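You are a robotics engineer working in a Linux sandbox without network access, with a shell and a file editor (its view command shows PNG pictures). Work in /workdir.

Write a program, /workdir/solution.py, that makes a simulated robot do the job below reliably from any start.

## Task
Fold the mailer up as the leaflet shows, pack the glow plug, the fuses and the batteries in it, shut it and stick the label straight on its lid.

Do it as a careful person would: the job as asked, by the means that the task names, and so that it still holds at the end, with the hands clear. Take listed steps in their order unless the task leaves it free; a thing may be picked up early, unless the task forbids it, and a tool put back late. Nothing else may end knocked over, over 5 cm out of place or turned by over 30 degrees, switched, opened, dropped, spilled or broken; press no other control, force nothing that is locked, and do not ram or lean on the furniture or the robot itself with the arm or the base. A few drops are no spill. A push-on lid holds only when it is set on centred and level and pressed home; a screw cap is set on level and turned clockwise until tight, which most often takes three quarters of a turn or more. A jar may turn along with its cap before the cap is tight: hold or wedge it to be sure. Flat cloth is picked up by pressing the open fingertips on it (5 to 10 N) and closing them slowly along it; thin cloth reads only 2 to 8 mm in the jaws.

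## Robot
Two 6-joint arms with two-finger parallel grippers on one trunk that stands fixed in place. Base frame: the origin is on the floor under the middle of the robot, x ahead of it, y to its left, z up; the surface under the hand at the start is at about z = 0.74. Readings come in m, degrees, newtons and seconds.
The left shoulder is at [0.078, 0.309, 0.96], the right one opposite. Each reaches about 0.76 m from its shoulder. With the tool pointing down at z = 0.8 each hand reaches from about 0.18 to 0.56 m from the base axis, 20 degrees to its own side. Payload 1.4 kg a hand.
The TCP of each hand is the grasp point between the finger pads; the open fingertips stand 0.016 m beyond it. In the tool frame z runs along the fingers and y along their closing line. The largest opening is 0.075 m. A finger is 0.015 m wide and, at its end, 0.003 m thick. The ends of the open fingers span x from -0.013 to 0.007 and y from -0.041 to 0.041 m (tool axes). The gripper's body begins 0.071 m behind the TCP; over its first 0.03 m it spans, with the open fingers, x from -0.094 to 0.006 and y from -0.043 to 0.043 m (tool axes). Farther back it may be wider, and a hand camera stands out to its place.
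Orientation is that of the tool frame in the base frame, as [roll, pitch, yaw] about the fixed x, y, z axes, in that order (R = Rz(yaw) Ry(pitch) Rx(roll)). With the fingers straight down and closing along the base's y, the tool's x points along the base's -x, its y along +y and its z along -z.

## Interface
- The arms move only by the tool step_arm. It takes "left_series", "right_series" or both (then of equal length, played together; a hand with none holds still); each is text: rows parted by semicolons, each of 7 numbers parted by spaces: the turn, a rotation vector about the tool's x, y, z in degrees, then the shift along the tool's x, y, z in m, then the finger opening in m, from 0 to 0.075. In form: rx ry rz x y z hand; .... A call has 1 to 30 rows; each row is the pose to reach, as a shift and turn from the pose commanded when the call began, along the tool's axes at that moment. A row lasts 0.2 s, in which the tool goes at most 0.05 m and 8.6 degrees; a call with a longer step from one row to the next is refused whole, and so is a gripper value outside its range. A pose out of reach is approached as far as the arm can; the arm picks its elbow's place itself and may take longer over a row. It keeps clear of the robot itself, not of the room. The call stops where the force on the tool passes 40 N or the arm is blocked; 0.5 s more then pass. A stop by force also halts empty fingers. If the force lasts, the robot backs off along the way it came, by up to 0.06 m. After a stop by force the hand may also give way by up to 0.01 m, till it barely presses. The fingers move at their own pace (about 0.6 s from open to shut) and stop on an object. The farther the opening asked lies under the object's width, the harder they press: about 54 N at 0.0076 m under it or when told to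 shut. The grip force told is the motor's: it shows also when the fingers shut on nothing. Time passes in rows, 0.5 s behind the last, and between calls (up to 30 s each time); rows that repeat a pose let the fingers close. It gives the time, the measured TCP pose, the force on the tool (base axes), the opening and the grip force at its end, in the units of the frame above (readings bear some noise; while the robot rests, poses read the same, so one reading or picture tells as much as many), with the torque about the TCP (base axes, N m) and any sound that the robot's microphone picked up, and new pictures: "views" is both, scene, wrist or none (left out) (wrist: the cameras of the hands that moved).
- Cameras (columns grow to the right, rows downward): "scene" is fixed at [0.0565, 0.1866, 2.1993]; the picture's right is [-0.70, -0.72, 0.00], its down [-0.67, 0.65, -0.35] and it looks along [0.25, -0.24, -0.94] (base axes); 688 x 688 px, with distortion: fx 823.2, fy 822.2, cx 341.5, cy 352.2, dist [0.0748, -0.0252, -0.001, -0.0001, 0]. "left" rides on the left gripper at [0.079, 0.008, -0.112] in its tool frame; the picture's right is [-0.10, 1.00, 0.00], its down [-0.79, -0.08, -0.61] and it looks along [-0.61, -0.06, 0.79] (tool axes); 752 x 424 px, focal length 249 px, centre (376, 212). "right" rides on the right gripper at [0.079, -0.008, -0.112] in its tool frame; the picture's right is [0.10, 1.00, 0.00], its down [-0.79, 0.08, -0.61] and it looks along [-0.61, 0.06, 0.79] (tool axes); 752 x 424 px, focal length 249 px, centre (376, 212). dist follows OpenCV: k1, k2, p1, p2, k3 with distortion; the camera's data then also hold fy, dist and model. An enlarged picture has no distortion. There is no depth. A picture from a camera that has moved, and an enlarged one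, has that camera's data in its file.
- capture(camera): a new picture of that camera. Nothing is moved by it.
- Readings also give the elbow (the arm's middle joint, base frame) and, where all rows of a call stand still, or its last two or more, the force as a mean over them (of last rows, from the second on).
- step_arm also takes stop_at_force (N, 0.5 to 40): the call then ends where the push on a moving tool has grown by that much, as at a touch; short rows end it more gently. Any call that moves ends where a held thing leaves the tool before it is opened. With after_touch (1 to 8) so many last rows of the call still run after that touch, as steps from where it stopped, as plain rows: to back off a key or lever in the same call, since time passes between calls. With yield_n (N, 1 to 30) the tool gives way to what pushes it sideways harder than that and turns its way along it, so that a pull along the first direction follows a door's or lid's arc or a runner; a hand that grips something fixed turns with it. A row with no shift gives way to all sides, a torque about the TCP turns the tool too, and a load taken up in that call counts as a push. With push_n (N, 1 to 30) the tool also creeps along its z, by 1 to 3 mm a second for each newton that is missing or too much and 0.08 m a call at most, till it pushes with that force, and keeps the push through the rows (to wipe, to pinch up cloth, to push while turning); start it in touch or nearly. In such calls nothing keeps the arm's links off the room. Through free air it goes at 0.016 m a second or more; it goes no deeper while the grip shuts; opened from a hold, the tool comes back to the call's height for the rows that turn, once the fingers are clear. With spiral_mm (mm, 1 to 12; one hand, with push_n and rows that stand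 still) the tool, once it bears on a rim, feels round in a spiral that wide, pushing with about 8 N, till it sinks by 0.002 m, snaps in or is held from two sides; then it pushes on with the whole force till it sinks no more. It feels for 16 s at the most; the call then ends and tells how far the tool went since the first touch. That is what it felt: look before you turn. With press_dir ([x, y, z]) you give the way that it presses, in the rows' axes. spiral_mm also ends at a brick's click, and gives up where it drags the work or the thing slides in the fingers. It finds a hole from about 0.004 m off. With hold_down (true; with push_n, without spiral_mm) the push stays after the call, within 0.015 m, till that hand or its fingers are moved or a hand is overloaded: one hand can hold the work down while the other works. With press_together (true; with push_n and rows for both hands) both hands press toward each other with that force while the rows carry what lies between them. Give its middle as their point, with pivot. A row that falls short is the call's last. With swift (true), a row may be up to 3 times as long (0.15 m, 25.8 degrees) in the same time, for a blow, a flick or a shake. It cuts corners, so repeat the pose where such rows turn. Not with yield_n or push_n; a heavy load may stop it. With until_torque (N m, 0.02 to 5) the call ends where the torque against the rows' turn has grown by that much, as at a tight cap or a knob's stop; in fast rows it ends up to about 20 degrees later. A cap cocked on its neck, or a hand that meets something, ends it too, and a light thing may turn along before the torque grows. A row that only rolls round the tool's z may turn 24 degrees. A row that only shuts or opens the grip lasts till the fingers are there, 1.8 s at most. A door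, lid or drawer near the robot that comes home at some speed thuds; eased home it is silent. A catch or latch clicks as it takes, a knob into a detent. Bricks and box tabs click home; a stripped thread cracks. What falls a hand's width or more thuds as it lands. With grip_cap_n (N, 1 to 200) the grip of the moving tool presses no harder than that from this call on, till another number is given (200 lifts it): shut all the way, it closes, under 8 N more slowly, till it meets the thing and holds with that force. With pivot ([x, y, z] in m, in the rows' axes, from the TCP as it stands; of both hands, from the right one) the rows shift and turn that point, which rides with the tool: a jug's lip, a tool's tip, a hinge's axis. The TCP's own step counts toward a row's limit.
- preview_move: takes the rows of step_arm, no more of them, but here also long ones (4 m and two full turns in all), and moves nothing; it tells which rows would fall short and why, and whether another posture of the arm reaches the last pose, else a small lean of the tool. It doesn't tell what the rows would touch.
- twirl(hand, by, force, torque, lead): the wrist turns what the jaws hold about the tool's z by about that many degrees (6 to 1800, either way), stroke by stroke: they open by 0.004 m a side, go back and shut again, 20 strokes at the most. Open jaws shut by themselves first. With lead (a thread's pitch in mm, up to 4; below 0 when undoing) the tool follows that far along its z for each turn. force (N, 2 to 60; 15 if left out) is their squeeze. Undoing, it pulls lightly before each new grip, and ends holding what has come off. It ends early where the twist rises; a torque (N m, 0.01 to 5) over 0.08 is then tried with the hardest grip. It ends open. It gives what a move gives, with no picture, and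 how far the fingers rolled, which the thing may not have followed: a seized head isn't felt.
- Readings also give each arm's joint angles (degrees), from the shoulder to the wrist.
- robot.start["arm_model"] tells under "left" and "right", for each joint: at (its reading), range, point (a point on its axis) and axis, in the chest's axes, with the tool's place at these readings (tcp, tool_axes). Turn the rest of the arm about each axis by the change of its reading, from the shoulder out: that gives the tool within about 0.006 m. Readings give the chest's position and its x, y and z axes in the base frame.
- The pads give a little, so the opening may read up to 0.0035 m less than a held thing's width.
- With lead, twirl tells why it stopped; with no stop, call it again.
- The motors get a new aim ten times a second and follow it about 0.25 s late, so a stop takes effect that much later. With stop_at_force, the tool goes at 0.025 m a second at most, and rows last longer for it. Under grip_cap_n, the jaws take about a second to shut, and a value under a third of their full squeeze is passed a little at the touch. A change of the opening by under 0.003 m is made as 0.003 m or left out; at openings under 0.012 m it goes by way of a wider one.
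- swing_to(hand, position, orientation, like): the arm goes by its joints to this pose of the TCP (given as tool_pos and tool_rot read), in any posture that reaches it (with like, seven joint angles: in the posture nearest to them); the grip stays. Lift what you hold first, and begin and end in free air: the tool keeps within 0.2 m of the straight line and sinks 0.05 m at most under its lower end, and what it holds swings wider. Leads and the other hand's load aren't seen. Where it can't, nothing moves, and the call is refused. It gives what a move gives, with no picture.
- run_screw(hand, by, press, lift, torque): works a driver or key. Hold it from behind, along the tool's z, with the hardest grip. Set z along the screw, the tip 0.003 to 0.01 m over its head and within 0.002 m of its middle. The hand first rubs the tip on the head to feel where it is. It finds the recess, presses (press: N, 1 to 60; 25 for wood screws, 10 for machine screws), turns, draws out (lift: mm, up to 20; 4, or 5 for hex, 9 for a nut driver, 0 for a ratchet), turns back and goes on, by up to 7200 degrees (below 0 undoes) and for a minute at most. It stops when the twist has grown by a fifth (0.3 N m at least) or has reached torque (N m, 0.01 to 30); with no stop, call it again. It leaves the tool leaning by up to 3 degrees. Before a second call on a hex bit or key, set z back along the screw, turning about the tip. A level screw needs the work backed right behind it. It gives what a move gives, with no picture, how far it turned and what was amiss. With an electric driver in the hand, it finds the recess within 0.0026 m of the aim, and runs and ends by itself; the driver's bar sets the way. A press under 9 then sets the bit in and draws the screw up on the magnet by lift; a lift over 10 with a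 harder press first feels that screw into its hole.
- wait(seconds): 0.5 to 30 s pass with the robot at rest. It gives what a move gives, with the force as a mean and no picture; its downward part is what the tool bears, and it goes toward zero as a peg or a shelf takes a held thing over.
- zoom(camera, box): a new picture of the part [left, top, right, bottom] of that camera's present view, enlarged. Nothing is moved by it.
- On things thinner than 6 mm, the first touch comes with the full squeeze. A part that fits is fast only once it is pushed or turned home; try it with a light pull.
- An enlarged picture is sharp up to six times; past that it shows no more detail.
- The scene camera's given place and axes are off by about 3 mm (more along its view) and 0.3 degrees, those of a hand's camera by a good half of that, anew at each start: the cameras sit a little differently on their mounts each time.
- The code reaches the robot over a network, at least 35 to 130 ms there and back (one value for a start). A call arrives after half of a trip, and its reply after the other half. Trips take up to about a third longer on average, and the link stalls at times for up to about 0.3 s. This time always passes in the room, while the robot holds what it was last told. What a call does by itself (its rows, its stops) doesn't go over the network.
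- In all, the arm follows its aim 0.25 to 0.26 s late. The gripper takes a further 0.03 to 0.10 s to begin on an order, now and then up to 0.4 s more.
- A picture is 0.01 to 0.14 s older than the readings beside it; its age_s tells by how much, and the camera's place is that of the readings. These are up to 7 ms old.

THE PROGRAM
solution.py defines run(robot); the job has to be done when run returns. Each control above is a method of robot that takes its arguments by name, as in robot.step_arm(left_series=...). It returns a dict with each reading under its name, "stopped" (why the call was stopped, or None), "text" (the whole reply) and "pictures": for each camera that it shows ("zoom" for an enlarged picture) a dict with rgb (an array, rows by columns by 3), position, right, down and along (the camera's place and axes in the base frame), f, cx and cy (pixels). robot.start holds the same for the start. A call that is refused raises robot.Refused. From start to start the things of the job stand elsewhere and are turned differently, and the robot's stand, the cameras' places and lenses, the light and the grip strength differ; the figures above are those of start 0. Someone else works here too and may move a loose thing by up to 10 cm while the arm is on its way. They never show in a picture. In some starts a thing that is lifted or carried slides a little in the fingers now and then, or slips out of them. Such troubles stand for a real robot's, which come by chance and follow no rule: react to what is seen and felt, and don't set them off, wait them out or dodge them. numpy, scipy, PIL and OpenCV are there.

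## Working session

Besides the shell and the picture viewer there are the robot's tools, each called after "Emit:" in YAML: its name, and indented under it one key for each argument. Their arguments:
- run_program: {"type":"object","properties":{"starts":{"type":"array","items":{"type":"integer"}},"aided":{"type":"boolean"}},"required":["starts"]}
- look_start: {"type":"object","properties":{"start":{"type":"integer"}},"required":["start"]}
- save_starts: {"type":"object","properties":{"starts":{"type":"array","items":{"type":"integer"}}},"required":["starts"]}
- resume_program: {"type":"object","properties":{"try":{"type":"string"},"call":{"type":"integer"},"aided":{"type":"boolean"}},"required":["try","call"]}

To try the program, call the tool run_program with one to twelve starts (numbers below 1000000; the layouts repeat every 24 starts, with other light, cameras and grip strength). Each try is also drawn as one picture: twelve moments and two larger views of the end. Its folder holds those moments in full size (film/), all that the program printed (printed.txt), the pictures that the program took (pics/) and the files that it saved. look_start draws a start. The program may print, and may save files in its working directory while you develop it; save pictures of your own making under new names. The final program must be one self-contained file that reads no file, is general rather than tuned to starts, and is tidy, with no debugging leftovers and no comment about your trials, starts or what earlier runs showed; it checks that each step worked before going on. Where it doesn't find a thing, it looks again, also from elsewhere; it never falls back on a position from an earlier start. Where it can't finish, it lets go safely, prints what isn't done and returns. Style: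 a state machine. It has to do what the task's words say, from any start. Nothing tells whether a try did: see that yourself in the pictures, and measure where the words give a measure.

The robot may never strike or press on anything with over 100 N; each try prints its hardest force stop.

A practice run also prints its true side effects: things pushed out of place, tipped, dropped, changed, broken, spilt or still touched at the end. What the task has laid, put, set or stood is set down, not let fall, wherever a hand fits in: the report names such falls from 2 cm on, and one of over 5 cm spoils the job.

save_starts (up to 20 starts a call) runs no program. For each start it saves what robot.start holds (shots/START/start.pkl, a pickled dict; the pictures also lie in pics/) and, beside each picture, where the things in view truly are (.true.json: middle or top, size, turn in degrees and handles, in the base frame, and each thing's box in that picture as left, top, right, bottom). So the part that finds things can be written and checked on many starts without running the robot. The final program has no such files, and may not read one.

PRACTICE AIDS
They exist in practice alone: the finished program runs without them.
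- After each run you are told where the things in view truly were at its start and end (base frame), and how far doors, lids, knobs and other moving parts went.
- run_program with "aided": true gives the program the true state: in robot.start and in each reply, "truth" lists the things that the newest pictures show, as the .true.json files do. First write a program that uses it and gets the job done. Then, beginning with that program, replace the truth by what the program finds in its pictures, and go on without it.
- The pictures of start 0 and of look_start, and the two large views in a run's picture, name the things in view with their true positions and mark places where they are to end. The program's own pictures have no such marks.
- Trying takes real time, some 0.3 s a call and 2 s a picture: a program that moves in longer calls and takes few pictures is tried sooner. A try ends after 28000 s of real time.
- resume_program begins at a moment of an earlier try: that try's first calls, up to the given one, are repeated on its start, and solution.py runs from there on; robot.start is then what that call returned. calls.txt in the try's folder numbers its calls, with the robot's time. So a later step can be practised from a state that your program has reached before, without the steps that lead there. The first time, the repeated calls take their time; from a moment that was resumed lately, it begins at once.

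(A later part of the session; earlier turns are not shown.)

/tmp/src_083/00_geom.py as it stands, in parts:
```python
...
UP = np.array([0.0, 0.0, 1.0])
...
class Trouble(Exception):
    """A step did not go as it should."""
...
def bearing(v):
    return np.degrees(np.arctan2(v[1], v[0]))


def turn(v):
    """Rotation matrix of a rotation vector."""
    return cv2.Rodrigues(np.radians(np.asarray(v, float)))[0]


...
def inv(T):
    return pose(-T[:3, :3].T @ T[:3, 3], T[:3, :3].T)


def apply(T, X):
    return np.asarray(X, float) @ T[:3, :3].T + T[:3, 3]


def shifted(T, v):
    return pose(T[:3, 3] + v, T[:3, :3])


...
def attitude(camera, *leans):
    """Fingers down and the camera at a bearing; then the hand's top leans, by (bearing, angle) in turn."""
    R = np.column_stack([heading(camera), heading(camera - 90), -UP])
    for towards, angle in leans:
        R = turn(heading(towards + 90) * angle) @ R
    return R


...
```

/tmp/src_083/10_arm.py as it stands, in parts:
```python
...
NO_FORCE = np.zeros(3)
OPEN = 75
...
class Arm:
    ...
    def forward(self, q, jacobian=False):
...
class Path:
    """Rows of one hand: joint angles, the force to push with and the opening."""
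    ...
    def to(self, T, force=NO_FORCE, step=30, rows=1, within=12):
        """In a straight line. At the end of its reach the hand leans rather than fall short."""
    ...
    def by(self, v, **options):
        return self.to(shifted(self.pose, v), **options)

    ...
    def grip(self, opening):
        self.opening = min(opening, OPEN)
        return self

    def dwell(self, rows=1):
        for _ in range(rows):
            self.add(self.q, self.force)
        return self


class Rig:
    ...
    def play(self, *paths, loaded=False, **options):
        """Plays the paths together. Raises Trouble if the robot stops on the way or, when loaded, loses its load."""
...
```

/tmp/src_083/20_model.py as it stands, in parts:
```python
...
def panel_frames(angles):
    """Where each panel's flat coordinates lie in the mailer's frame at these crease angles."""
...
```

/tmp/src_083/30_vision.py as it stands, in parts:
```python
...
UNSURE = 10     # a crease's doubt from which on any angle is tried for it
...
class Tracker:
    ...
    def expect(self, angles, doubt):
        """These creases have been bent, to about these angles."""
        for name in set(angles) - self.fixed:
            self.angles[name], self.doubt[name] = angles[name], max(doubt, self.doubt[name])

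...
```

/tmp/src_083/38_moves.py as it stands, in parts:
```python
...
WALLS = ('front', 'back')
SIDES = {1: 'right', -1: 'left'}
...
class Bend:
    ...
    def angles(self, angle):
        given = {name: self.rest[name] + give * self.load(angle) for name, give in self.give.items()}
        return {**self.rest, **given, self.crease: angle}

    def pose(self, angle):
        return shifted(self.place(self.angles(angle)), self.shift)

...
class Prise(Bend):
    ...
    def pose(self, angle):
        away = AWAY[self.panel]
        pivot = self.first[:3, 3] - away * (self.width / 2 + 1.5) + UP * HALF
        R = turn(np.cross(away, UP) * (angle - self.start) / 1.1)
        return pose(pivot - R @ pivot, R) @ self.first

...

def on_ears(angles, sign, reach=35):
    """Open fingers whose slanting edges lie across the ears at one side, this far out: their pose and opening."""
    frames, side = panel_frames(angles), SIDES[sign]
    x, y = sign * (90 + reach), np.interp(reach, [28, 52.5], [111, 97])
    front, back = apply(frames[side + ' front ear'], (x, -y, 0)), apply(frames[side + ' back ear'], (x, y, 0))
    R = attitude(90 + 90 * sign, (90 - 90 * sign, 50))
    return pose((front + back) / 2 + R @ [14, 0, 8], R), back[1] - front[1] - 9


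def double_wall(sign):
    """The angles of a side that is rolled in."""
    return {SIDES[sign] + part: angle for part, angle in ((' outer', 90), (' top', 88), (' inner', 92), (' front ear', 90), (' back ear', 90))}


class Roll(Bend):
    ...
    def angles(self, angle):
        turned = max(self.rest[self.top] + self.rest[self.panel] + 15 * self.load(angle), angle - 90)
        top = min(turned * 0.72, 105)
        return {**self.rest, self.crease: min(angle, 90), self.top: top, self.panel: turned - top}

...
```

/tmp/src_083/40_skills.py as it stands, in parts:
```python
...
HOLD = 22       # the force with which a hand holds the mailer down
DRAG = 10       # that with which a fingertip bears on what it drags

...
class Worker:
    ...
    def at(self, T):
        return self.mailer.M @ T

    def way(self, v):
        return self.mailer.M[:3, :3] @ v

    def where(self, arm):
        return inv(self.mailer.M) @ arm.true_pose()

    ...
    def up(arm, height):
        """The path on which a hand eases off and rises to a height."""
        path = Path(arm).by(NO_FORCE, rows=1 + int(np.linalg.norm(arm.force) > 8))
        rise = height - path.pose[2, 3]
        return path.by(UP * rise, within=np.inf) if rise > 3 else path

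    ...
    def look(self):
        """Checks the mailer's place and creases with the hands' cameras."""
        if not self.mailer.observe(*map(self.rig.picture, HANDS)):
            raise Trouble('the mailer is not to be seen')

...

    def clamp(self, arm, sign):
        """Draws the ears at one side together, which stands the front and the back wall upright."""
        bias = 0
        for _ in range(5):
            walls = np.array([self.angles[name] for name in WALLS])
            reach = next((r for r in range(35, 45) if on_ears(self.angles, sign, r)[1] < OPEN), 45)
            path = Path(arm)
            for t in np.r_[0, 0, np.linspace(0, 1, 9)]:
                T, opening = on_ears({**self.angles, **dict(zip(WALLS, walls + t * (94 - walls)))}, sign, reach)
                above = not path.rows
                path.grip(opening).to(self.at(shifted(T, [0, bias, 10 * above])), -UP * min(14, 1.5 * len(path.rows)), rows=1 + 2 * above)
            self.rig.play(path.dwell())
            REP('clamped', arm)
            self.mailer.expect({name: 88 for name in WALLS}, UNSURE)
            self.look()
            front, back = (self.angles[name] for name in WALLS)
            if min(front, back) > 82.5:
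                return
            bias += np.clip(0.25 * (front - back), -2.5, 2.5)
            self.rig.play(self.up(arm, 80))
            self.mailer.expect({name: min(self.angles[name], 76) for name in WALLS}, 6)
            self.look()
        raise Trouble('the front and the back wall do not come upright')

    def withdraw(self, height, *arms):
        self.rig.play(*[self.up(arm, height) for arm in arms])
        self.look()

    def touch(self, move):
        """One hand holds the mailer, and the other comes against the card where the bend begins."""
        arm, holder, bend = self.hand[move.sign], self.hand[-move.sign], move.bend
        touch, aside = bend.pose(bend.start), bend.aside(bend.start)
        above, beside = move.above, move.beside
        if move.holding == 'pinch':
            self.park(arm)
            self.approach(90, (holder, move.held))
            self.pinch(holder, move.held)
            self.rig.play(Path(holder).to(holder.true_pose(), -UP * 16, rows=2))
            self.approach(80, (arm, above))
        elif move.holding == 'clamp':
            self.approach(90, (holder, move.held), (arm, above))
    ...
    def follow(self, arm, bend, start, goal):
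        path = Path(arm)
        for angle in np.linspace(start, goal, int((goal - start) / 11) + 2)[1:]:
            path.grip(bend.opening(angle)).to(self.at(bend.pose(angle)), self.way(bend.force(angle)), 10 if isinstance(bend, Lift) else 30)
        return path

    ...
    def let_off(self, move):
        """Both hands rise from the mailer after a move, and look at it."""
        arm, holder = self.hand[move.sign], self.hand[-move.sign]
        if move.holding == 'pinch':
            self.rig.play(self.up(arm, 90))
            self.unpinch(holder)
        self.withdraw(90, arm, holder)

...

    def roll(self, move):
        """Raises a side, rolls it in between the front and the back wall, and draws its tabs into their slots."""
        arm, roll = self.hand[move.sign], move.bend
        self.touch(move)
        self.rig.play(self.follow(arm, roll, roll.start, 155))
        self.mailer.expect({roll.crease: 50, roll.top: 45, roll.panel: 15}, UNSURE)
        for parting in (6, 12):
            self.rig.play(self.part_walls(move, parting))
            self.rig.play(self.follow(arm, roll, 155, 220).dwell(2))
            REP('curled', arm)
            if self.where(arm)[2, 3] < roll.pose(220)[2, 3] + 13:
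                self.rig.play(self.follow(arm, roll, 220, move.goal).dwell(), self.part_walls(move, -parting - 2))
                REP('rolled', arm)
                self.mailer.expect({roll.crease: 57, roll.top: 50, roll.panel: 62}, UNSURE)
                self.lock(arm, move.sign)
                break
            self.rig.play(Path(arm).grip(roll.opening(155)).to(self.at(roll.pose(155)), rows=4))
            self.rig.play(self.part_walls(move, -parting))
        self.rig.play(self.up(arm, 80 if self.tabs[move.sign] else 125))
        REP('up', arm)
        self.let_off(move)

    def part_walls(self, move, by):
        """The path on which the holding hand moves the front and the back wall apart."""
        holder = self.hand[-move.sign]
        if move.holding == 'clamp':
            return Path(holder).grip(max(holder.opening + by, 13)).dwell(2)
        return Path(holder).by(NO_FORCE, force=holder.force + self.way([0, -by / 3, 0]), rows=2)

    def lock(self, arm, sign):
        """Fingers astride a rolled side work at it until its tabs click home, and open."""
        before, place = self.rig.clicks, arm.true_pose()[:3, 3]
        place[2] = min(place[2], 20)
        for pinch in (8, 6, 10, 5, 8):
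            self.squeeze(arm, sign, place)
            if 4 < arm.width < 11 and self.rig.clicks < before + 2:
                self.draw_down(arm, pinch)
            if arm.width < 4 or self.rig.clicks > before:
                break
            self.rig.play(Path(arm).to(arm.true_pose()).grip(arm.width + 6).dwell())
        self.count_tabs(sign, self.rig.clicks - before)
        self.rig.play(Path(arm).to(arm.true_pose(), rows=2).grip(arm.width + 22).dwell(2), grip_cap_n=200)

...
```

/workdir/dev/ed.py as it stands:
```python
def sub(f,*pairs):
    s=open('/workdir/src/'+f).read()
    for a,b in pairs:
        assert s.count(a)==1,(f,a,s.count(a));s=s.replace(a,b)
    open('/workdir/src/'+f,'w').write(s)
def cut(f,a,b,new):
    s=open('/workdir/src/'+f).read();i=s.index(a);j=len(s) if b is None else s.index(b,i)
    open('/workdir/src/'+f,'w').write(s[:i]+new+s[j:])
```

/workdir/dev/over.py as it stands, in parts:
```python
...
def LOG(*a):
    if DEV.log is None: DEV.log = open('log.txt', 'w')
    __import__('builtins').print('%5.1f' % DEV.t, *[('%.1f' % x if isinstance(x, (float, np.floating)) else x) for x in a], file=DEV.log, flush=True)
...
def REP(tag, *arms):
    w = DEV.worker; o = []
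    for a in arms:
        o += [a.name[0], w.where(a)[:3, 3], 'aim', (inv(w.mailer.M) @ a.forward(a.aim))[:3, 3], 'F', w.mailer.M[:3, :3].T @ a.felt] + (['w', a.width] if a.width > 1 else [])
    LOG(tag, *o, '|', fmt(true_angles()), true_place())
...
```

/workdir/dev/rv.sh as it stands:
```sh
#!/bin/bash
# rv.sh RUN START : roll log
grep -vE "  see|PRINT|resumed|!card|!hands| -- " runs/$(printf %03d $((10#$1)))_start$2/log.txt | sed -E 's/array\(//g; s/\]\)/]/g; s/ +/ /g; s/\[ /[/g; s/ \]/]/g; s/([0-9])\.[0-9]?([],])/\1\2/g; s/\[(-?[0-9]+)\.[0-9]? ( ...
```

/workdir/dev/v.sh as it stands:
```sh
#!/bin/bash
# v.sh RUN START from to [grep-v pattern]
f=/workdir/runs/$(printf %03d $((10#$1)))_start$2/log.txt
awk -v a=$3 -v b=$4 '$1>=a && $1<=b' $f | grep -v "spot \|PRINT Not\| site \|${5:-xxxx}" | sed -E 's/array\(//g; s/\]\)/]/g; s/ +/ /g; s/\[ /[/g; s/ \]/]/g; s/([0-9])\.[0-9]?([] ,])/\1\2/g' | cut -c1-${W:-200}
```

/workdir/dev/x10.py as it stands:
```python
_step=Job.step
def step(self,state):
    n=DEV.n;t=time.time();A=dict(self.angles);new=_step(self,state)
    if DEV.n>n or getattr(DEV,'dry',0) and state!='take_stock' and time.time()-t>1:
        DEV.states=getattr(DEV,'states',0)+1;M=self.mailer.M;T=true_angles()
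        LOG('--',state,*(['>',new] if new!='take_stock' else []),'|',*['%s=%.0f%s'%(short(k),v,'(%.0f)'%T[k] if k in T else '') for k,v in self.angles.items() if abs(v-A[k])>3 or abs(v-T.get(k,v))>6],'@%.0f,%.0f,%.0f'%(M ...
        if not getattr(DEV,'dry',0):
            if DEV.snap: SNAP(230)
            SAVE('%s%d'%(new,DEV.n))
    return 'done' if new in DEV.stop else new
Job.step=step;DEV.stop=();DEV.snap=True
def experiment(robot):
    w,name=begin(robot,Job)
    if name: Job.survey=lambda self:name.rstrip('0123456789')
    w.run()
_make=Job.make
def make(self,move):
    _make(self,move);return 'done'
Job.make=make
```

Emit:
resume_program:
  try: "083_start88"
  call: 401
  aided: true

```text
start 88: the program ran to its end; ended at 690 s after 48 calls; force stops 1, the hardest at 40 N; side effects: order mailer left front ear is still touched; order mailer left back ear is still touched; picture: runs/086_start88/film.png
truly, at the start (base frame, m): mailer middle [0.468, 0.114, 0.741], turned 32.0 degrees; glow plug middle [0.573, 0.411, 0.749], turned -18.0 degrees; mailer inside top [0.465, 0.118, 0.743], turned 32.0 degrees; fuses middle [0.434, 0.454, 0.748], turned 2.0 degrees; batteries middle [0.527, 0.52, 0.748], turned 24.0 degrees; label middle [0.459, -0.262, 0.815], turned -77.0 degrees; mailer left inner wall middle [0.31, 0.014, 0.741], turned to 0.0 degrees (shut 90.0, open 0.0); mailer left wall top middle [0.337, 0.031, 0.741], turned to 0.0 degrees (shut 90.0, open 0.0); mailer left outer wall middle [0.364, 0.049, 0.741], turned to -0.0 degrees (shut 90.0, open 0.0); mailer left back ear middle [0.326, 0.124, 0.741], turned to 0.0 degrees (shut 90.0, open 0.0); mailer left front ear middle [0.416, -0.018, 0.741], turned to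 -0.0 degrees (shut 90.0, open 0.0); mailer left lid wing middle [0.289, 0.203, 0.741], turned to 0.0 degrees (shut 90.0, open 0.0); mailer back wall middle [0.422, 0.187, 0.741], turned to -0.0 degrees (shut 90.0, open 0.0); mailer front wall middle [0.513, 0.043, 0.741], turned to 0.0 degrees (shut 90.0, open 0.0); mailer lid middle [0.377, 0.257, 0.741], turned to -0.0 degrees (shut 90.0, open 0.0); mailer tuck flap middle [0.334, 0.325, 0.741], turned to -0.0 degrees (shut 90.0, open 0.0)
truly, at the end (base frame, m): mailer middle [0.413, 0.174, 0.741], turned -91.0 degrees; glow plug middle [0.573, 0.411, 0.749], turned -18.0 degrees; mailer inside top [0.417, 0.174, 0.743], turned -91.0 degrees; fuses middle [0.398, 0.503, 0.748], turned 3.0 degrees; batteries middle [0.527, 0.52, 0.748], turned 24.0 degrees; label middle [0.459, -0.262, 0.815], turned -77.0 degrees; mailer right wall top middle [0.412, 0.084, 0.8], turned to 80.4 degrees (shut 90.0, open 0.0); mailer left back ear middle [0.447, 0.258, 0.77], turned to 102.5 degrees (shut 90.0, open 0.0); mailer left front ear middle [0.382, 0.258, 0.769], turned to 105.8 degrees (shut 90.0, open 0.0); mailer right inner wall middle [0.412, 0.088, 0.772], turned to 98.8 degrees (shut 90.0, open 0.0); mailer right outer wall middle [0.411, 0.081, 0.771], turned to 89.6 degrees (shut 90.0, open 0.0); mailer right lid wing middle [0.471, 0.07, 0.855], turned to 0.1 degrees (shut 90.0, open 0.0); mailer right front ear middle [0.38, 0.085, 0.769], turned to 89.5 degrees (shut 90.0, open 0.0); mailer left outer wall middle [0.415, 0.297, 0.742], turned to 0.5 degrees (shut 90.0, open 0.0); mailer left lid wing middle [0.474, 0.277, 0.855], turned to 0.1 degrees (shut 90.0, open 0.0); mailer left wall top middle [0.416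, 0.329, 0.743], turned to 9.6 degrees (shut 90.0, open 0.0)
truly, parts that move: mailer left inner wall turns from 90 (shut) to 0 (open) degrees: 0 at the start, -1.6 to 0 on the way, -1.5 at the end; mailer left wall top turns from 90 (shut) to 0 (open) degrees: 0 at the start, 0 to 9.6 on the way, 9.6 at the end; mailer left outer wall turns from 90 (shut) to 0 (open) degrees: -0 at the start, -0 to 0.5 on the way, 0.5 at the end; mailer left back ear turns from 90 (shut) to 0 (open) degrees: 0 at the start, 0 to 154.6 on the way, 102.5 at the end; mailer left front ear turns from 90 (shut) to 0 (open) degrees: -0 at the start, -3 to 166.6 on the way, 105.8 at the end; mailer left lid wing turns from 90 (shut) to 0 (open) degrees: 0 at the start, 0 to 0.1 on the way, 0.1 at the end; mailer back wall turns from 90 (shut) to 0 (open) degrees: -0 at the start, -0 to 133.1 on the way, 88.1 at the end; mailer front wall turns from 90 (shut) to 0 (open) degrees: 0 at the start, 0 to 136.1 on the way, 87.2 at the end
```

```bash
cd /workdir; dev/rv.sh 85 91; dev/rv.sh 86 88
```

```text
806.0 clamped r43 est 86.2 88.5 l [-78 2 53] F [-0 1 18] w 15.1 | fr=86 ba=89 Rin=2 LF=92 LB=87 @426,75,-90
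819.1 clamped r35 est 86.2 90.6 l [-75 0 56] F [-1 0 19] w 32.0 | fr=85 ba=90 Rin=2 LF=93 LB=90 @428,75,-90
819.1 true_up roll 3.2 change -0.3 [-0 2 -0]
825.6 trued est 86.0 89.5 l [-75 2 55] F [-0 1 14] w 32.0 | fr=87 ba=88 Rin=2 LF=93 LB=90 @428,75,-90
825.6 true_up roll 2.4 change -1.4 [0 1 -0]
830.4 trued est 86.9 88.6 l [-76 3 55] F [-1 1 16] w 32.0 | fr=89 ba=87 Rin=2 LF=93 LB=90 @428,75,-90
830.4 true_up roll 1.2 change -1.3 [0 0 -0]
833.9 trued est 87.3 88.1 l [-76 3 55] F [-0 1 15] w 32.0 | fr=89 ba=87 Rin=2 LF=93 LB=90 @427,75,-90
837.4 touch right outer [9 11 7] F [6 -3 5]
841.7 at155 est 91.5 91.5 r [110 -42 45] F [2 -2 0] w 49.4 l [-60 0 52] F [-0 2 13] w 32.5 | ba=91 RF=80 RB=74 Rto=28 Rin=2 LF=111 LB=120 @439,93,-82
841.7 true_up roll -1.5 change 6.1 [0 0 1]
856.4 trued est 92.6 91.4 r [114 -43 46] F [2 -3 1] w 49.4 l [-55 1 53] F [2 -2 16] w 38.0 | ba=91 RF=80 RB=74 Rou=4 Rto=28 Rin=2 LF=117 LB=131 @438,95,-81
864.0 curled est 92.7 90.4 r [112 -17 23] F [2 -3 -0] w 34.1 l [-55 2 53] F [2 -1 16] w 38.0 | ba=91 RF=80 RB=74 Rou=4 Rto=28 Rin=2 LF=117 LB=132 @438,95,-81
868.7 rolled est 92.7 90.8 r [81 -9 9] F [-1 -0 1] w 29.9 l [-55 2 52] F [3 -1 16] w 37.7 | fr=92 ba=91 RF=93 RB=74 Rou=5 Rto=28 LF=118 LB=132 @438,95,-81
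875.0 squeezed r [87 -13 6] F [3 -4 0] w 2.6 | ba=91 RF=90 RB=74 Rou=7 Rto=28 Rin=2 LF=123 LB=133 @437,99,-82
878.4 up r [86 -6 126] F [0 -0 -0] w 24.2 | fr=92 ba=91 RF=90 LF=123 LB=133 @437,99,-82
614.9 clamped r42 est 86.0 87.4 l [-73 -0 54] F [-0 0 19] w 17.3 | fr=87 ba=86 Rin=2 LF=96 LB=94 @411,172,-92
631.0 clamped r35 est 87.0 90.0 l [-73 -1 59] F [-1 0 17] w 31.3 | fr=87 ba=88 Rin=2 LF=99 LB=96 @411,172,-92
639.9 touch right outer [-2 -1 1] F [3 -2 1]
643.9 at155 est 87.8 90.2 r [100 -1 57] F [6 -1 4] w 49.1 l [-73 -0 59] F [-0 0 18] w 31.3 | RF=92 RB=90 Rou=90 Rto=84 Rin=9 LF=100 LB=97 @411,172,-92
643.9 true_up roll 1.8 change 1.7 [-0 1 0]
649.6 trued est 87.6 88.6 r [99 -1 57] F [4 -2 4] w 49.1 l [-73 0 59] F [0 2 15] w 33.2 | RF=92 RB=90 Rou=90 Rto=87 Rin=8 LF=101 LB=97 @411,172,-92
656.4 curled est 86.7 88.5 r [84 0 38] F [1 -0 1] w 34.3 l [-73 -0 60] F [-1 2 13] w 33.3 | RF=90 RB=90 Rou=90 Rto=99 Rin=46 LF=102 LB=97 @411,172,-92
662.0 rolled est 86.8 88.6 r [78 2 34] F [6 -4 9] w 29.8 l [-72 -0 59] F [-0 2 13] w 33.3 | RF=90 RB=90 Rou=90 Rto=99 Rin=49 LF=102 LB=98 @411,172,-92
662.0 true_up roll 1.1 change -5.0 [-0 0 -1]
667.5 trued est 87.5 90.1 r [78 2 33] F [5 -4 9] w 29.8 l [-73 -0 57] F [-0 2 14] w 28.2 | RF=90 RB=90 Rou=90 Rto=99 Rin=49 LF=102 LB=98 @411,172,-92
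673.2 squeezed r [80 3 34] F [8 -4 6] w 14.1 | RF=90 RB=90 Rou=90 Rto=76 Rin=92 LF=103 LB=100 @412,173,-91
678.4 squeezed r [81 5 34] F [8 -4 4] w 11.7 | RF=90 RB=90 Rou=90 Rto=70 Rin=103 LF=104 LB=101 @413,174,-91
682.4 squeezed r [82 6 33] F [7 -4 3] w 9.0 | RF=90 RB=90 Rou=90 Rto=73 Rin=108 LF=106 LB=102 @413,174,-91
685.3 regripped 10 r [82 6 34] F [-1 1 -0] w 9.0 | RF=90 RB=90 Rou=90 Rto=74 Rin=106 LF=106 LB=102 @413,174,-91
687.1 TEXT heard: click, click
687.1 slid r [83 5 33] F [2 -3 26] w 9.2 | RF=90 RB=90 Rou=90 Rto=80 Rin=100 LF=106 LB=102 @413,174,-91
690.4 up r [78 8 81] F [0 -0 -1] w 30.9 | RF=90 RB=90 Rou=90 Rto=80 Rin=99 LF=106 LB=102 @413,174,-91
```

```bash
cd /workdir; W=190 dev/v.sh 85 91 780 843 "clamped\|true_up\|trued" | head -30; W=190 dev/v.sh 83 91 740 826 | grep -E " -- |see|touch" | tail -12
```

```text
791 resumed (91, 7893) take_stock525
799 see54 lr ok 681/60 d0,0,-0 Lin=-4(-1)
806 see55 lr ok 482/102 d3,-1,0 Lin=-4(-1)
812 see56 lr ok 610/61 d-0,0,0 fr=79(78) ba=73(73) Rou=22() Rto=16() Rin=4(2) Lin=-4(-1)
819 see57 lr ok 543/62 d1,-1,-0 ba=91(90) Rou=13() Rto=12() Rin=1(2) Lin=-5(-1)
825 see58 lr ok 514/94 d-0,1,0 Rto=16() Rin=6(2) Lin=-5(-1)
830 see59 lr ok 485/78 d0,0,0 Rin=7(2) Lin=-4(-1)
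833 see60 lr ok 497/76 d-0,0,0 Rin=7(2) Lin=-4(-1)
837 touch right outer [9 11 7] F [6 -3 5]
837 !card -0 row 8 r:right inner 12
841 see61 lr ok 397/124 d8,14,7 fr=91() ba=91(91) fl=17() RF=92(80) RB=88(74) Rou=-1(0) Rto=26(28) Rin=5(2) LF=93(111) LB=2(120) Lou=-2(2) Lto=14() Lin=1()
841 at155 est 91 91 r [110 -42 45] aim [112 -25 59] F [2 -2 0] w 49 l [-60 0 52] aim [-59 -0 53] F [-0 2 13] w 32 | ba=91 RF=80 RB=74 Rto=28 Rin=2 LF=111 LB=120 Lou=2 @439,93,-82 t0
753 see50 lr ok 810/71 d-0,1,0 Lto=10(7) Lin=-4(-1)
761 see51 lr ok 465/16 d-1,-0,-0 Lin=-5(-1)
761 -- roll_sides | Lto=9(7) Lin=-5(-1) @424,79,-90 @425,76,-90 t0 c508
769 see52 lr ok 912/61 d0,0,-0
776 touch right outer [-2 0 0] F [1 -3 2]
789 see53 lr ok 908/85 d0,-0,-0 Rou=38() Rto=11(15) Rin=-2(2)
789 -- roll_sides | Rou=38 @425,79,-90 @426,75,-90 t0 c525
798 see54 lr ok 685/58 d0,0,-0 Rin=1(2)
805 see55 lr ok 487/96 d2,0,0 fr=73(71) ba=92(92)
811 see56 lr ok 632/63 d1,0,0 fr=70() li=-4(-0) Rou=21() Rin=4(2) Lto=10(7)
818 see57 lr ok 458/79 d0,-0,0 fr=91(92) ba=84(82) LF=90(98) Lto=10(7)
825 touch right outer [-3 -1 1] F [1 -3 1]
```

```bash
cd /workdir; python3 - <<'EOF'
import cv2, numpy as np
I=[cv2.imread('runs/085_start91/fit/%03d.jpg'%k) for k in (54,56,60)]
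cv2.imwrite('dev/a.png', np.vstack(I))
EOF
```

```text
(no output)
```

View /workdir/dev/a.png

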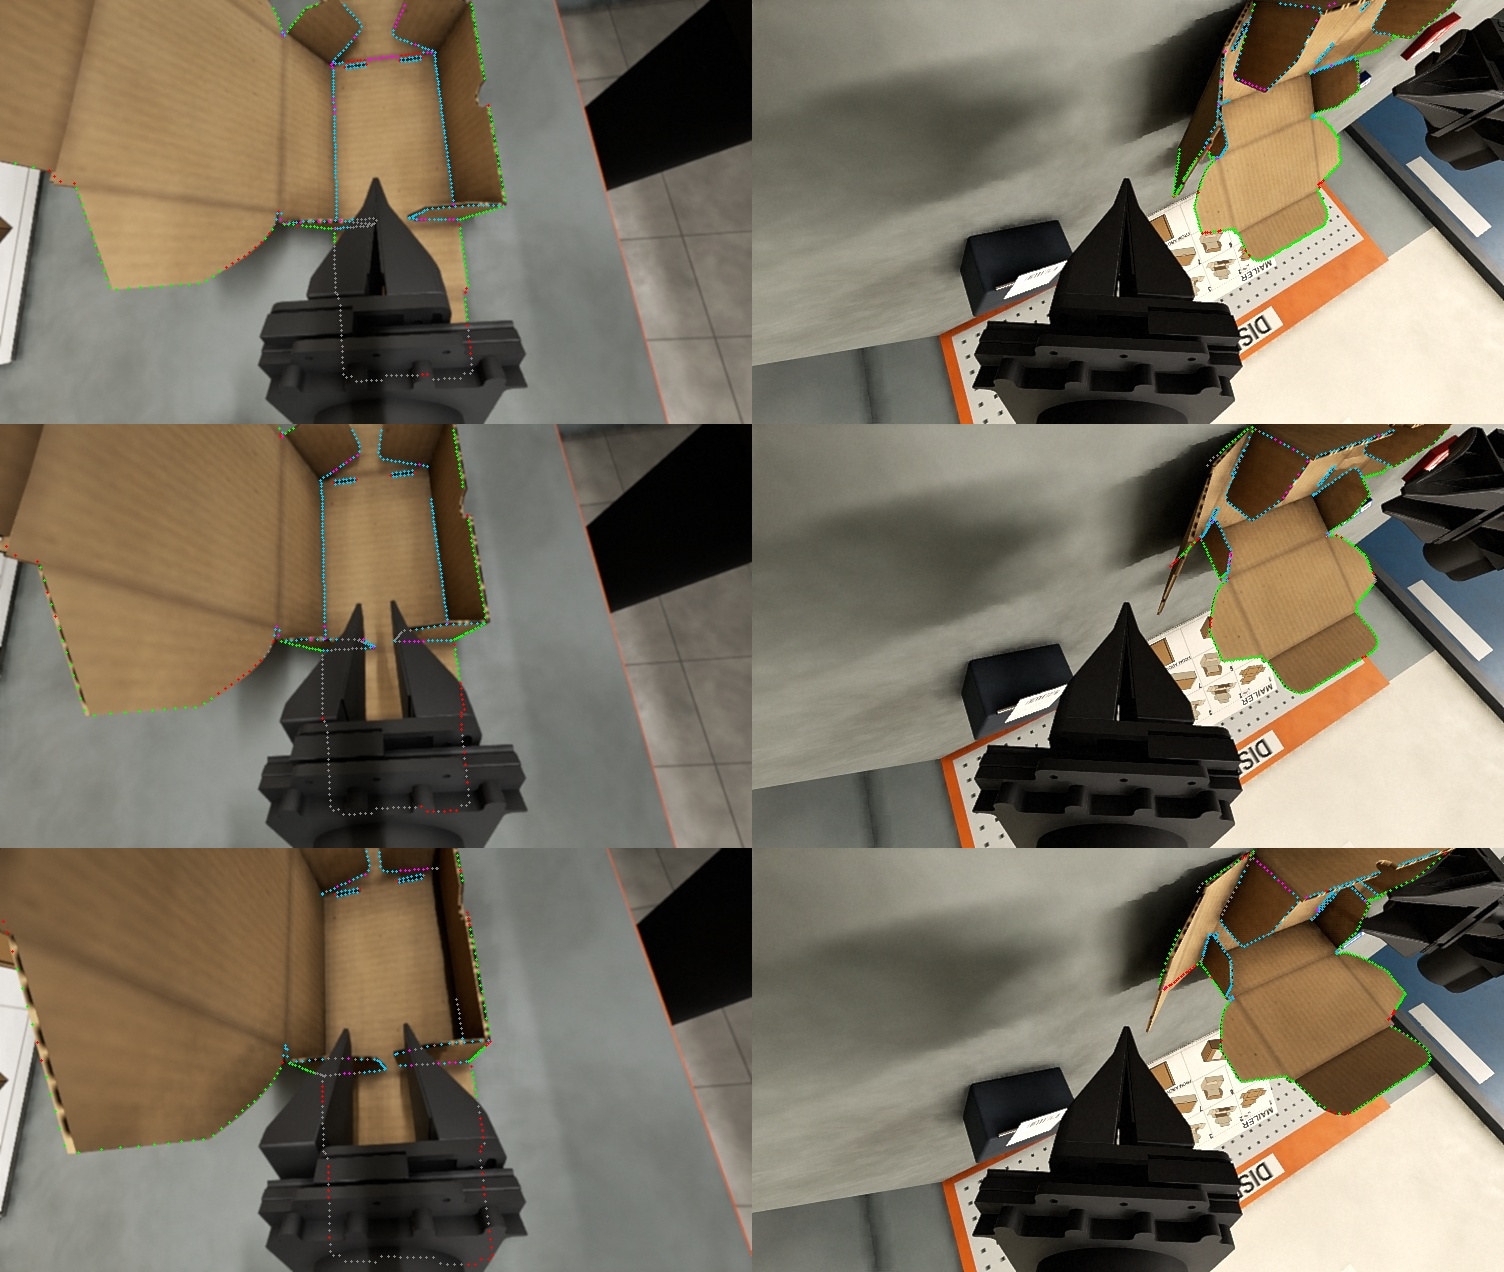

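```bash
cd /workdir; python3 - <<'EOF'
import sys; sys.path.insert(0,'dev')
from ed import *
cut('src/38_moves.py', 'def on_ears(', 'def double_wall(', '''def ear_spots(angles, sign, reach=35):
    """Spots on the slanting top edges of the front and the back ear at one side, this far from their creases."""
    frames, side = panel_frames(angles), SIDES[sign]
    x, y = sign * (90 + reach), np.interp(reach, [28, 52.5], [111, 97])
    return np.array([apply(frames[side + ' front ear'], (x, -y, 0)), apply(frames[side + ' back ear'], (x, y, 0))])


def on_ears(angles, sign, reach=35):
    """Open fingers that lie across these spots: their pose and opening."""
    front, back = ear_spots(angles, sign, reach)
    R = attitude(90 + 90 * sign, (90 - 90 * sign, 50))
    return pose((front + back) / 2 + R @ [14, 0, 8], R), back[1] - front[1] - 9


''')
cut('src/40_skills.py', '    def clamp(', '    def withdraw(', '''    def clamp(self, arm, sign):
        """Takes hold of the front and the back wall by the ears at one side, and draws them nearly upright."""
        bias = 1
        for _ in range(6):
            walls = np.array([self.angles[name] for name in WALLS])
            reach = next((r for r in range(35, 45) if on_ears(self.angles, sign, r)[1] < OPEN), 45)
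            path = Path(arm)
            for t in np.r_[0, 0, np.linspace(0, 1, 9)]:
                T, opening = on_ears({**self.angles, **dict(zip(WALLS, walls + t * (CLAMPED + 2 - walls)))}, sign, reach)
                above = not path.rows
                path.grip(opening).to(self.at(shifted(T, [0, bias, 10 * above])), -UP * min(18, 2 * len(path.rows)), rows=1 + 2 * above)
            self.rig.play(path.dwell())
            self.mailer.expect(dict.fromkeys(WALLS, CLAMPED), UNSURE)
            self.look()
            REP('clamped r%d est %.1f %.1f' % (reach, self.angles['front'], self.angles['back']), arm)
            front, back = (self.angles[name] for name in WALLS)
            if reach < 39 and abs(front - back) < 7 and abs(front + back - 2 * CLAMPED) < 14:
                return
            bias += np.clip(0.25 * (front - back), -2.5, 2.5) * (reach < 39)
            self.rig.play(self.up(arm, 80))
            self.mailer.expect({name: min(self.angles[name], 76) for name in WALLS}, 6)
            self.look()
        raise Trouble('the front and the back wall do not come upright')

    def set_walls(self, move, goal):
        """The holding hand takes the front and the back wall from where they were last seen to this angle."""
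        holder, wanted = self.hand[-move.sign], dict.fromkeys(WALLS, goal)
        if move.holding == 'pinch':
            return self.rig.play(Path(holder).by(NO_FORCE, force=self.way([0, goal - 90, -16]), rows=2))
        now, then = (ear_spots(angles, -move.sign) for angles in (self.angles, {**self.angles, **wanted}))
        spans = [(back - front)[1:] for front, back in (now, then)]
        R = turn(np.array([np.clip(bearing(spans[1]) - bearing(spans[0]), -6, 6), 0, 0]))
        T = self.at(pose(then.mean(0) - R @ now.mean(0), R) @ inv(self.mailer.M) @ holder.forward(holder.aim))
        change = np.linalg.norm(spans[1]) - np.linalg.norm(spans[0])
        LOG('   set_walls roll %.1f change %.1f' % (bearing(spans[1]) - bearing(spans[0]), change))
        opening = max(holder.opening + change * (abs(change) > 1.5), 13)
        self.rig.play(Path(holder).grip(opening).to(T, holder.force, rows=3).dwell())
        self.mailer.expect(wanted, 5)

''')
cut('src/40_skills.py', '    def roll(', '    def lock(', '''    def roll(self, move):
        """Raises a side, rolls it in between the front and the back wall, and draws its tabs into their slots.

        The walls must not lean in, or the inner wall lands on them; nor out, or their ears stand in its way.
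        """
        def look_at(angle):
            self.mailer.expect({name: roll.angles(angle)[name] for name in (roll.crease, roll.top, roll.panel)}, 10)
            self.mailer.expect({SIDES[move.sign] + ear: 90 for ear in (' front ear', ' back ear')}, 5)
            self.look()
            REP('at %d est %.1f %.1f' % (angle, self.angles['front'], self.angles['back']), arm, self.hand[-move.sign])
            return max(abs(self.angles[name] - goal) for name in WALLS)

        arm, roll, goal = self.hand[move.sign], move.bend, 88
        self.touch(move)
        self.rig.play(self.follow(arm, roll, roll.start, 90))
        self.set_walls(move, goal)
        self.rig.play(self.follow(arm, roll, 90, 155))
        for goal in (88, 86.5, 89):
            for _ in range(2 if move.holding == 'clamp' else 1):
                if look_at(155) < 2 or self.angles[roll.crease] < 70:
                    break
                self.set_walls(move, goal)
            if self.angles[roll.crease] < 70:
                break
            self.rig.play(self.follow(arm, roll, 155, 220).dwell(2))
            REP('curled', arm)
            if self.where(arm)[2, 3] < roll.pose(220)[2, 3] + 13:
                self.rig.play(self.follow(arm, roll, 220, move.goal).dwell())
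                REP('rolled', arm)
                self.set_walls(move, 90.5)
                self.mailer.expect({roll.crease: 57, roll.top: 50, roll.panel: 62}, UNSURE)
                self.lock(arm, move.sign)
                break
            self.rig.play(Path(arm).grip(roll.opening(155)).to(self.at(roll.pose(155)), rows=4))
        else:
            self.mailer.expect({roll.crease: 50, roll.top: 45, roll.panel: 15}, UNSURE)
        self.rig.play(self.up(arm, 80 if self.tabs[move.sign] else 125))
        REP('up', arm)
        self.let_off(move)

''')
sub('src/40_skills.py', ("DRAG = 10 ", "CLAMPED = 81    # at this angle of the front and the back wall, their ears still clear a side that is not yet raised\nDRAG = 10 "))
EOF
sed -n 1,8p src/40_skills.py
python3 dev/mk.py x10.py 83@93:take_stock371 83@91:take_stock525 83@89:take_stock332 83@88:take_stock401 83@87:take_stock470 80@82:take_stock542 80@81:take_stock480 80@84:take_stock565 >/dev/null
```

```text
# ---------------------------------------------------------------- skills

HOLD = 22       # the force with which a hand holds the mailer down
DRAG = 10       # that with which a fingertip bears on what it drags

Traceback (most recent call last):
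  File "<stdin>", line 3, in <module>
  File "/workdir/dev/ed.py", line 7, in cut
    s=open('/workdir/src/'+f).read();i=s.index(a);j=len(s) if b is None else s.index(b,i)
      ~~~~^^^^^^^^^^^^^^^^^^^
FileNotFoundError: [Errno 2] No such file or directory: '/workdir/src/src/38_moves.py'
```

Emit:
resume_program:
  try: "083_start91"
  call: 525
  aided: true

```text
start 91: the program ran to its end; ended at 833 s after 24 calls; force stops 0; side effects: none; picture: runs/087_start91/film.png
truly, at the start (base frame, m): mailer middle [0.417, -0.001, 0.741], turned -123.0 degrees; glow plug middle [0.359, 0.457, 0.749], turned -142.0 degrees; mailer inside top [0.42, -0.003, 0.743], turned -123.0 degrees; fuses middle [0.342, 0.332, 0.748], turned 22.0 degrees; batteries middle [0.631, 0.27, 0.748], turned 143.0 degrees; label middle [0.596, -0.271, 0.815], turned -122.0 degrees; mailer left front ear middle [0.408, 0.141, 0.741], turned to -0.0 degrees (shut 90.0, open 0.0); mailer left inner wall middle [0.518, 0.156, 0.741], turned to 0.0 degrees (shut 90.0, open 0.0); mailer left wall top middle [0.501, 0.129, 0.741], turned to 0.0 degrees (shut 90.0, open 0.0); mailer left outer wall middle [0.483, 0.102, 0.741], turned to -0.0 degrees (shut 90.0, open 0.0); mailer front wall middle [0.345, 0.046, 0.741], turned to 0.0 degrees (shut 90.0, open 0.0); mailer right inner wall middle [0.316, -0.157, 0.741], turned to 0.0 degrees (shut 90.0, open 0.0); mailer right wall top middle [0.333, -0.131, 0.741], turned to 0.0 degrees (shut 90.0, open 0.0); mailer right back ear middle [0.425, -0.143, 0.741], turned to 0.0 degrees (shut 90.0, open 0.0); mailer left back ear middle [0.55, 0.05, 0.741], turned to 0.0 degrees (shut 90.0, open 0.0); mailer right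 outer wall middle [0.35, -0.104, 0.741], turned to -0.0 degrees (shut 90.0, open 0.0)
truly, at the end (base frame, m): mailer middle [0.426, 0.075, 0.741], turned -90.0 degrees; glow plug middle [0.365, 0.536, 0.749], turned -141.0 degrees; mailer inside top [0.43, 0.075, 0.743], turned -90.0 degrees; fuses middle [0.506, 0.464, 0.748], turned 23.0 degrees; batteries middle [0.575, 0.366, 0.748], turned 143.0 degrees; label middle [0.596, -0.271, 0.815], turned -122.0 degrees; mailer right wall top middle [0.426, -0.015, 0.8], turned to 80.0 degrees (shut 90.0, open 0.0); mailer left lid wing middle [0.488, 0.179, 0.855], turned to 0.1 degrees (shut 90.0, open 0.0); mailer right inner wall middle [0.426, -0.011, 0.772], turned to 99.2 degrees (shut 90.0, open 0.0); mailer right outer wall middle [0.426, -0.018, 0.771], turned to 89.6 degrees (shut 90.0, open 0.0); mailer right front ear middle [0.393, -0.015, 0.77], turned to 89.5 degrees (shut 90.0, open 0.0); mailer right lid wing middle [0.488, -0.028, 0.855], turned to 0.1 degrees (shut 90.0, open 0.0); mailer left back ear middle [0.459, 0.168, 0.77], turned to 84.6 degrees (shut 90.0, open 0.0); mailer right back ear middle [0.459, -0.015, 0.77], turned to 89.5 degrees (shut 90.0, open 0.0); mailer left front ear middle [0.393, 0.165, 0.77], turned to 90.6 degrees (shut 90.0, open 0.0); mailer left outer wall middle [0.426, 0.198, 0.742], turned to 1.9 degrees (shut 90.0, open 0.0)
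truly, parts that move: mailer left front ear turns from 90 (shut) to 0 (open) degrees: -0 at the start, -0 to 91.9 on the way, 90.6 at the end; mailer left inner wall turns from 90 (shut) to 0 (open) degrees: 0 at the start, -0.6 to 0 on the way, -0.6 at the end; mailer left wall top turns from 90 (shut) to 0 (open) degrees: 0 at the start, 0 to 7 on the way, 7 at the end; mailer left outer wall turns from 90 (shut) to 0 (open) degrees: -0 at the start, -0 to 1.9 on the way, 1.9 at the end; mailer front wall turns from 90 (shut) to 0 (open) degrees: 0 at the start, 0 to 86.7 on the way, 86.7 at the end; mailer right inner wall turns from 90 (shut) to 0 (open) degrees: 0 at the start, 0 to 109.5 on the way, 99.2 at the end; mailer right wall top turns from 90 (shut) to 0 (open) degrees: 0 at the start, 0 to 97.6 on the way, 80 at the end; mailer right back ear turns from 90 (shut) to 0 (open) degrees: 0 at the start, 0 to 90.1 on the way, 89.5 at the end
```

Emit:
resume_program:
  try: "083_start89"
  call: 332
  aided: true

```text
start 89: the program ran to its end; ended at 632 s after 54 calls; force stops 0; side effects: none; picture: runs/088_start89/film.png
truly, at the start (base frame, m): mailer middle [0.44, 0.1, 0.741], turned 34.0 degrees; glow plug middle [0.41, 0.392, 0.749], turned -175.0 degrees; mailer inside top [0.438, 0.104, 0.743], turned 34.0 degrees; fuses middle [0.553, 0.447, 0.748], turned -180.0 degrees; batteries middle [0.413, 0.481, 0.748], turned 6.0 degrees; label middle [0.59, -0.283, 0.815], turned -59.0 degrees; mailer left inner wall middle [0.285, -0.004, 0.741], turned to 0.0 degrees (shut 90.0, open 0.0); mailer left wall top middle [0.312, 0.014, 0.741], turned to 0.0 degrees (shut 90.0, open 0.0); mailer left outer wall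 middle [0.338, 0.032, 0.741], turned to -0.0 degrees (shut 90.0, open 0.0); mailer left back ear middle [0.298, 0.106, 0.741], turned to 0.0 degrees (shut 90.0, open 0.0); mailer left front ear middle [0.392, -0.034, 0.741], turned to -0.0 degrees (shut 90.0, open 0.0); mailer left lid wing middle [0.259, 0.184, 0.741], turned to 0.0 degrees (shut 90.0, open 0.0); mailer back wall middle [0.392, 0.171, 0.741], turned to -0.0 degrees (shut 90.0, open 0.0); mailer front wall middle [0.488, 0.03, 0.741], turned to 0.0 degrees (shut 90.0, open 0.0); mailer lid middle [0.345, 0.241, 0.741], turned to -0.0 degrees (shut 90.0, open 0.0); mailer tuck flap middle [0.3, 0.307, 0.741], turned to -0.0 degrees (shut 90.0, open 0.0)
truly, at the end (base frame, m): mailer middle [0.446, 0.099, 0.741], turned -78.0 degrees; glow plug middle [0.539, 0.527, 0.749], turned -175.0 degrees; mailer inside top [0.45, 0.1, 0.743], turned -78.0 degrees; fuses middle [0.575, 0.449, 0.748], turned 167.0 degrees; batteries middle [0.414, 0.49, 0.748], turned 20.0 degrees; label middle [0.59, -0.283, 0.815], turned -59.0 degrees; mailer left inner wall middle [0.408, 0.281, 0.748], turned to -1.0 degrees (shut 90.0, open 0.0); mailer left wall top middle [0.415, 0.251, 0.743], turned to 8.6 degrees (shut 90.0, open 0.0); mailer right inner wall middle [0.475, -0.044, 0.783], turned to 0.8 degrees (shut 90.0, open 0.0); mailer left front ear middle [0.389, 0.183, 0.774], turned to 80.7 degrees (shut 90.0, open 0.0); mailer right front ear middle [0.426, 0.003, 0.774], turned to 90.3 degrees (shut 90.0, open 0.0); mailer left lid wing middle [0.516, 0.219, 0.849], turned to 0.1 degrees (shut 90.0, open 0.0); mailer left outer wall middle [0.421, 0.219, 0.742], turned to 0.9 degrees (shut 90.0, open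 0.0); mailer right wall top middle [0.476, -0.049, 0.751], turned to 91.0 degrees (shut 90.0, open 0.0); mailer left back ear middle [0.468, 0.2, 0.776], turned to 80.4 degrees (shut 90.0, open 0.0); mailer right outer wall middle [0.47, -0.021, 0.745], turned to 5.9 degrees (shut 90.0, open 0.0)
truly, parts that move: mailer left inner wall turns from 90 (shut) to 0 (open) degrees: 0 at the start, -1.1 to 0 on the way, -1 at the end; mailer left wall top turns from 90 (shut) to 0 (open) degrees: 0 at the start, 0 to 8.6 on the way, 8.6 at the end; mailer left outer wall turns from 90 (shut) to 0 (open) degrees: -0 at the start, -0 to 1.2 on the way, 0.9 at the end; mailer left back ear turns from 90 (shut) to 0 (open) degrees: 0 at the start, 0 to 141.9 on the way, 80.4 at the end; mailer left front ear turns from 90 (shut) to 0 (open) degrees: -0 at the start, -1.7 to 157.6 on the way, 80.7 at the end; mailer left lid wing turns from 90 (shut) to 0 (open) degrees: 0 at the start, 0 to 0.1 on the way, 0.1 at the end; mailer back wall turns from 90 (shut) to 0 (open) degrees: -0 at the start, -0 to 131.5 on the way, 87.2 at the end; mailer front wall turns from 90 (shut) to 0 (open) degrees: 0 at the start, 0 to 135.3 on the way, 90.5 at the end
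```

Emit:
resume_program:
  try: "083_start87"
  call: 470
  aided: true

```text
start 87: the program ran to its end; ended at 779 s after 28 calls; force stops 0; side effects: none; picture: runs/089_start87/film.png
truly, at the start (base frame, m): mailer middle [0.526, 0.04, 0.741], turned 74.0 degrees; glow plug middle [0.348, 0.369, 0.749], turned -117.0 degrees; mailer inside top [0.522, 0.041, 0.743], turned 74.0 degrees; fuses middle [0.438, 0.427, 0.748], turned 154.0 degrees; batteries middle [0.582, 0.396, 0.748], turned 38.0 degrees; label middle [0.454, -0.271, 0.815], turned -93.0 degrees; mailer right lid wing middle [0.389, 0.185, 0.741], turned to 0.0 degrees (shut 90.0, open 0.0); label feeder middle [0.495, -0.273, 0.777], turned -93.0 degrees; mailer tuck flap middle [0.285, 0.107, 0.741], turned to -0.0 degrees (shut 90.0, open 0.0); mailer right back ear middle [0.475, 0.173, 0.741], turned to 0.0 degrees (shut 90.0, open 0.0); mailer lid middle [0.362, 0.085, 0.741], turned to -0.0 degrees (shut 90.0, open 0.0); mailer back wall middle [0.443, 0.063, 0.741], turned to -0.0 degrees (shut 90.0, open 0.0); mailer right inner wall middle [0.576, 0.22, 0.741], turned to 0.0 degrees (shut 90.0, open 0.0); mailer right wall top middle [0.567, 0.189, 0.741], turned to 0.0 degrees (shut 90.0, open 0.0); mailer right outer wall middle [0.559, 0.158, 0.741], turned to -0.0 degrees (shut 90.0, open 0.0); mailer left inner wall middle [0.476, -0.14, 0.741], turned to 0.0 degrees (shut 90.0, open 0.0)
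truly, at the end (base frame, m): mailer middle [0.434, 0.189, 0.741], turned -91.0 degrees; glow plug middle [0.358, 0.527, 0.749], turned -116.0 degrees; mailer inside top [0.438, 0.189, 0.743], turned -91.0 degrees; fuses middle [0.488, 0.505, 0.748], turned 155.0 degrees; batteries middle [0.582, 0.396, 0.748], turned 38.0 degrees; label middle [0.454, -0.271, 0.815], turned -93.0 degrees; mailer left inner wall middle [0.439, 0.375, 0.748], turned to -1.5 degrees (shut 90.0, open 0.0); mailer left front ear middle [0.4, 0.279, 0.773], turned to 93.4 degrees (shut 90.0, open 0.0); mailer left wall top middle [0.438, 0.344, 0.743], turned to 11.0 degrees (shut 90.0, open 0.0); mailer left outer wall middle [0.437, 0.312, 0.742], turned to 0.5 degrees (shut 90.0, open 0.0); mailer left lid wing middle [0.529, 0.29, 0.85], turned to 0.1 degrees (shut 90.0, open 0.0); label feeder middle [0.495, -0.273, 0.777], turned -93.0 degrees; mailer right inner wall middle [0.431, 0.074, 0.82], turned to 19.2 degrees (shut 90.0, open 0.0); mailer right wall top middle [0.431, 0.061, 0.791], turned to 43.3 degrees (shut 90.0, open 0.0); mailer left back ear middle [0.478, 0.279, 0.776], turned to 86.9 degrees (shut 90.0, open 0.0); mailer right outer wall middle [0.431, 0.078, 0.765], turned to 52.5 degrees (shut 90.0, open 0.0)
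truly, parts that move: mailer right lid wing turns from 90 (shut) to 0 (open) degrees: 0 at the start, 0 to 0 on the way, 0 at the end; mailer tuck flap turns from 90 (shut) to 0 (open) degrees: -0 at the start, -0 to 65.4 on the way, 32.1 at the end; mailer right back ear turns from 90 (shut) to 0 (open) degrees: 0 at the start, 0 to 142 on the way, 80.4 at the end; mailer lid turns from 90 (shut) to 0 (open) degrees: -0 at the start, -1.1 to 13.3 on the way, -0.8 at the end; mailer back wall turns from 90 (shut) to 0 (open) degrees: -0 at the start, -0.1 to 131.9 on the way, 83.8 at the end; mailer right inner wall turns from 90 (shut) to 0 (open) degrees: 0 at the start, -1.5 to 29.9 on the way, 19.2 at the end; mailer right wall top turns from 90 (shut) to 0 (open) degrees: 0 at the start, -0.1 to 81.8 on the way, 43.3 at the end; mailer right outer wall turns from 90 (shut) to 0 (open) degrees: -0 at the start, -0.1 to 93.4 on the way, 52.5 at the end
```

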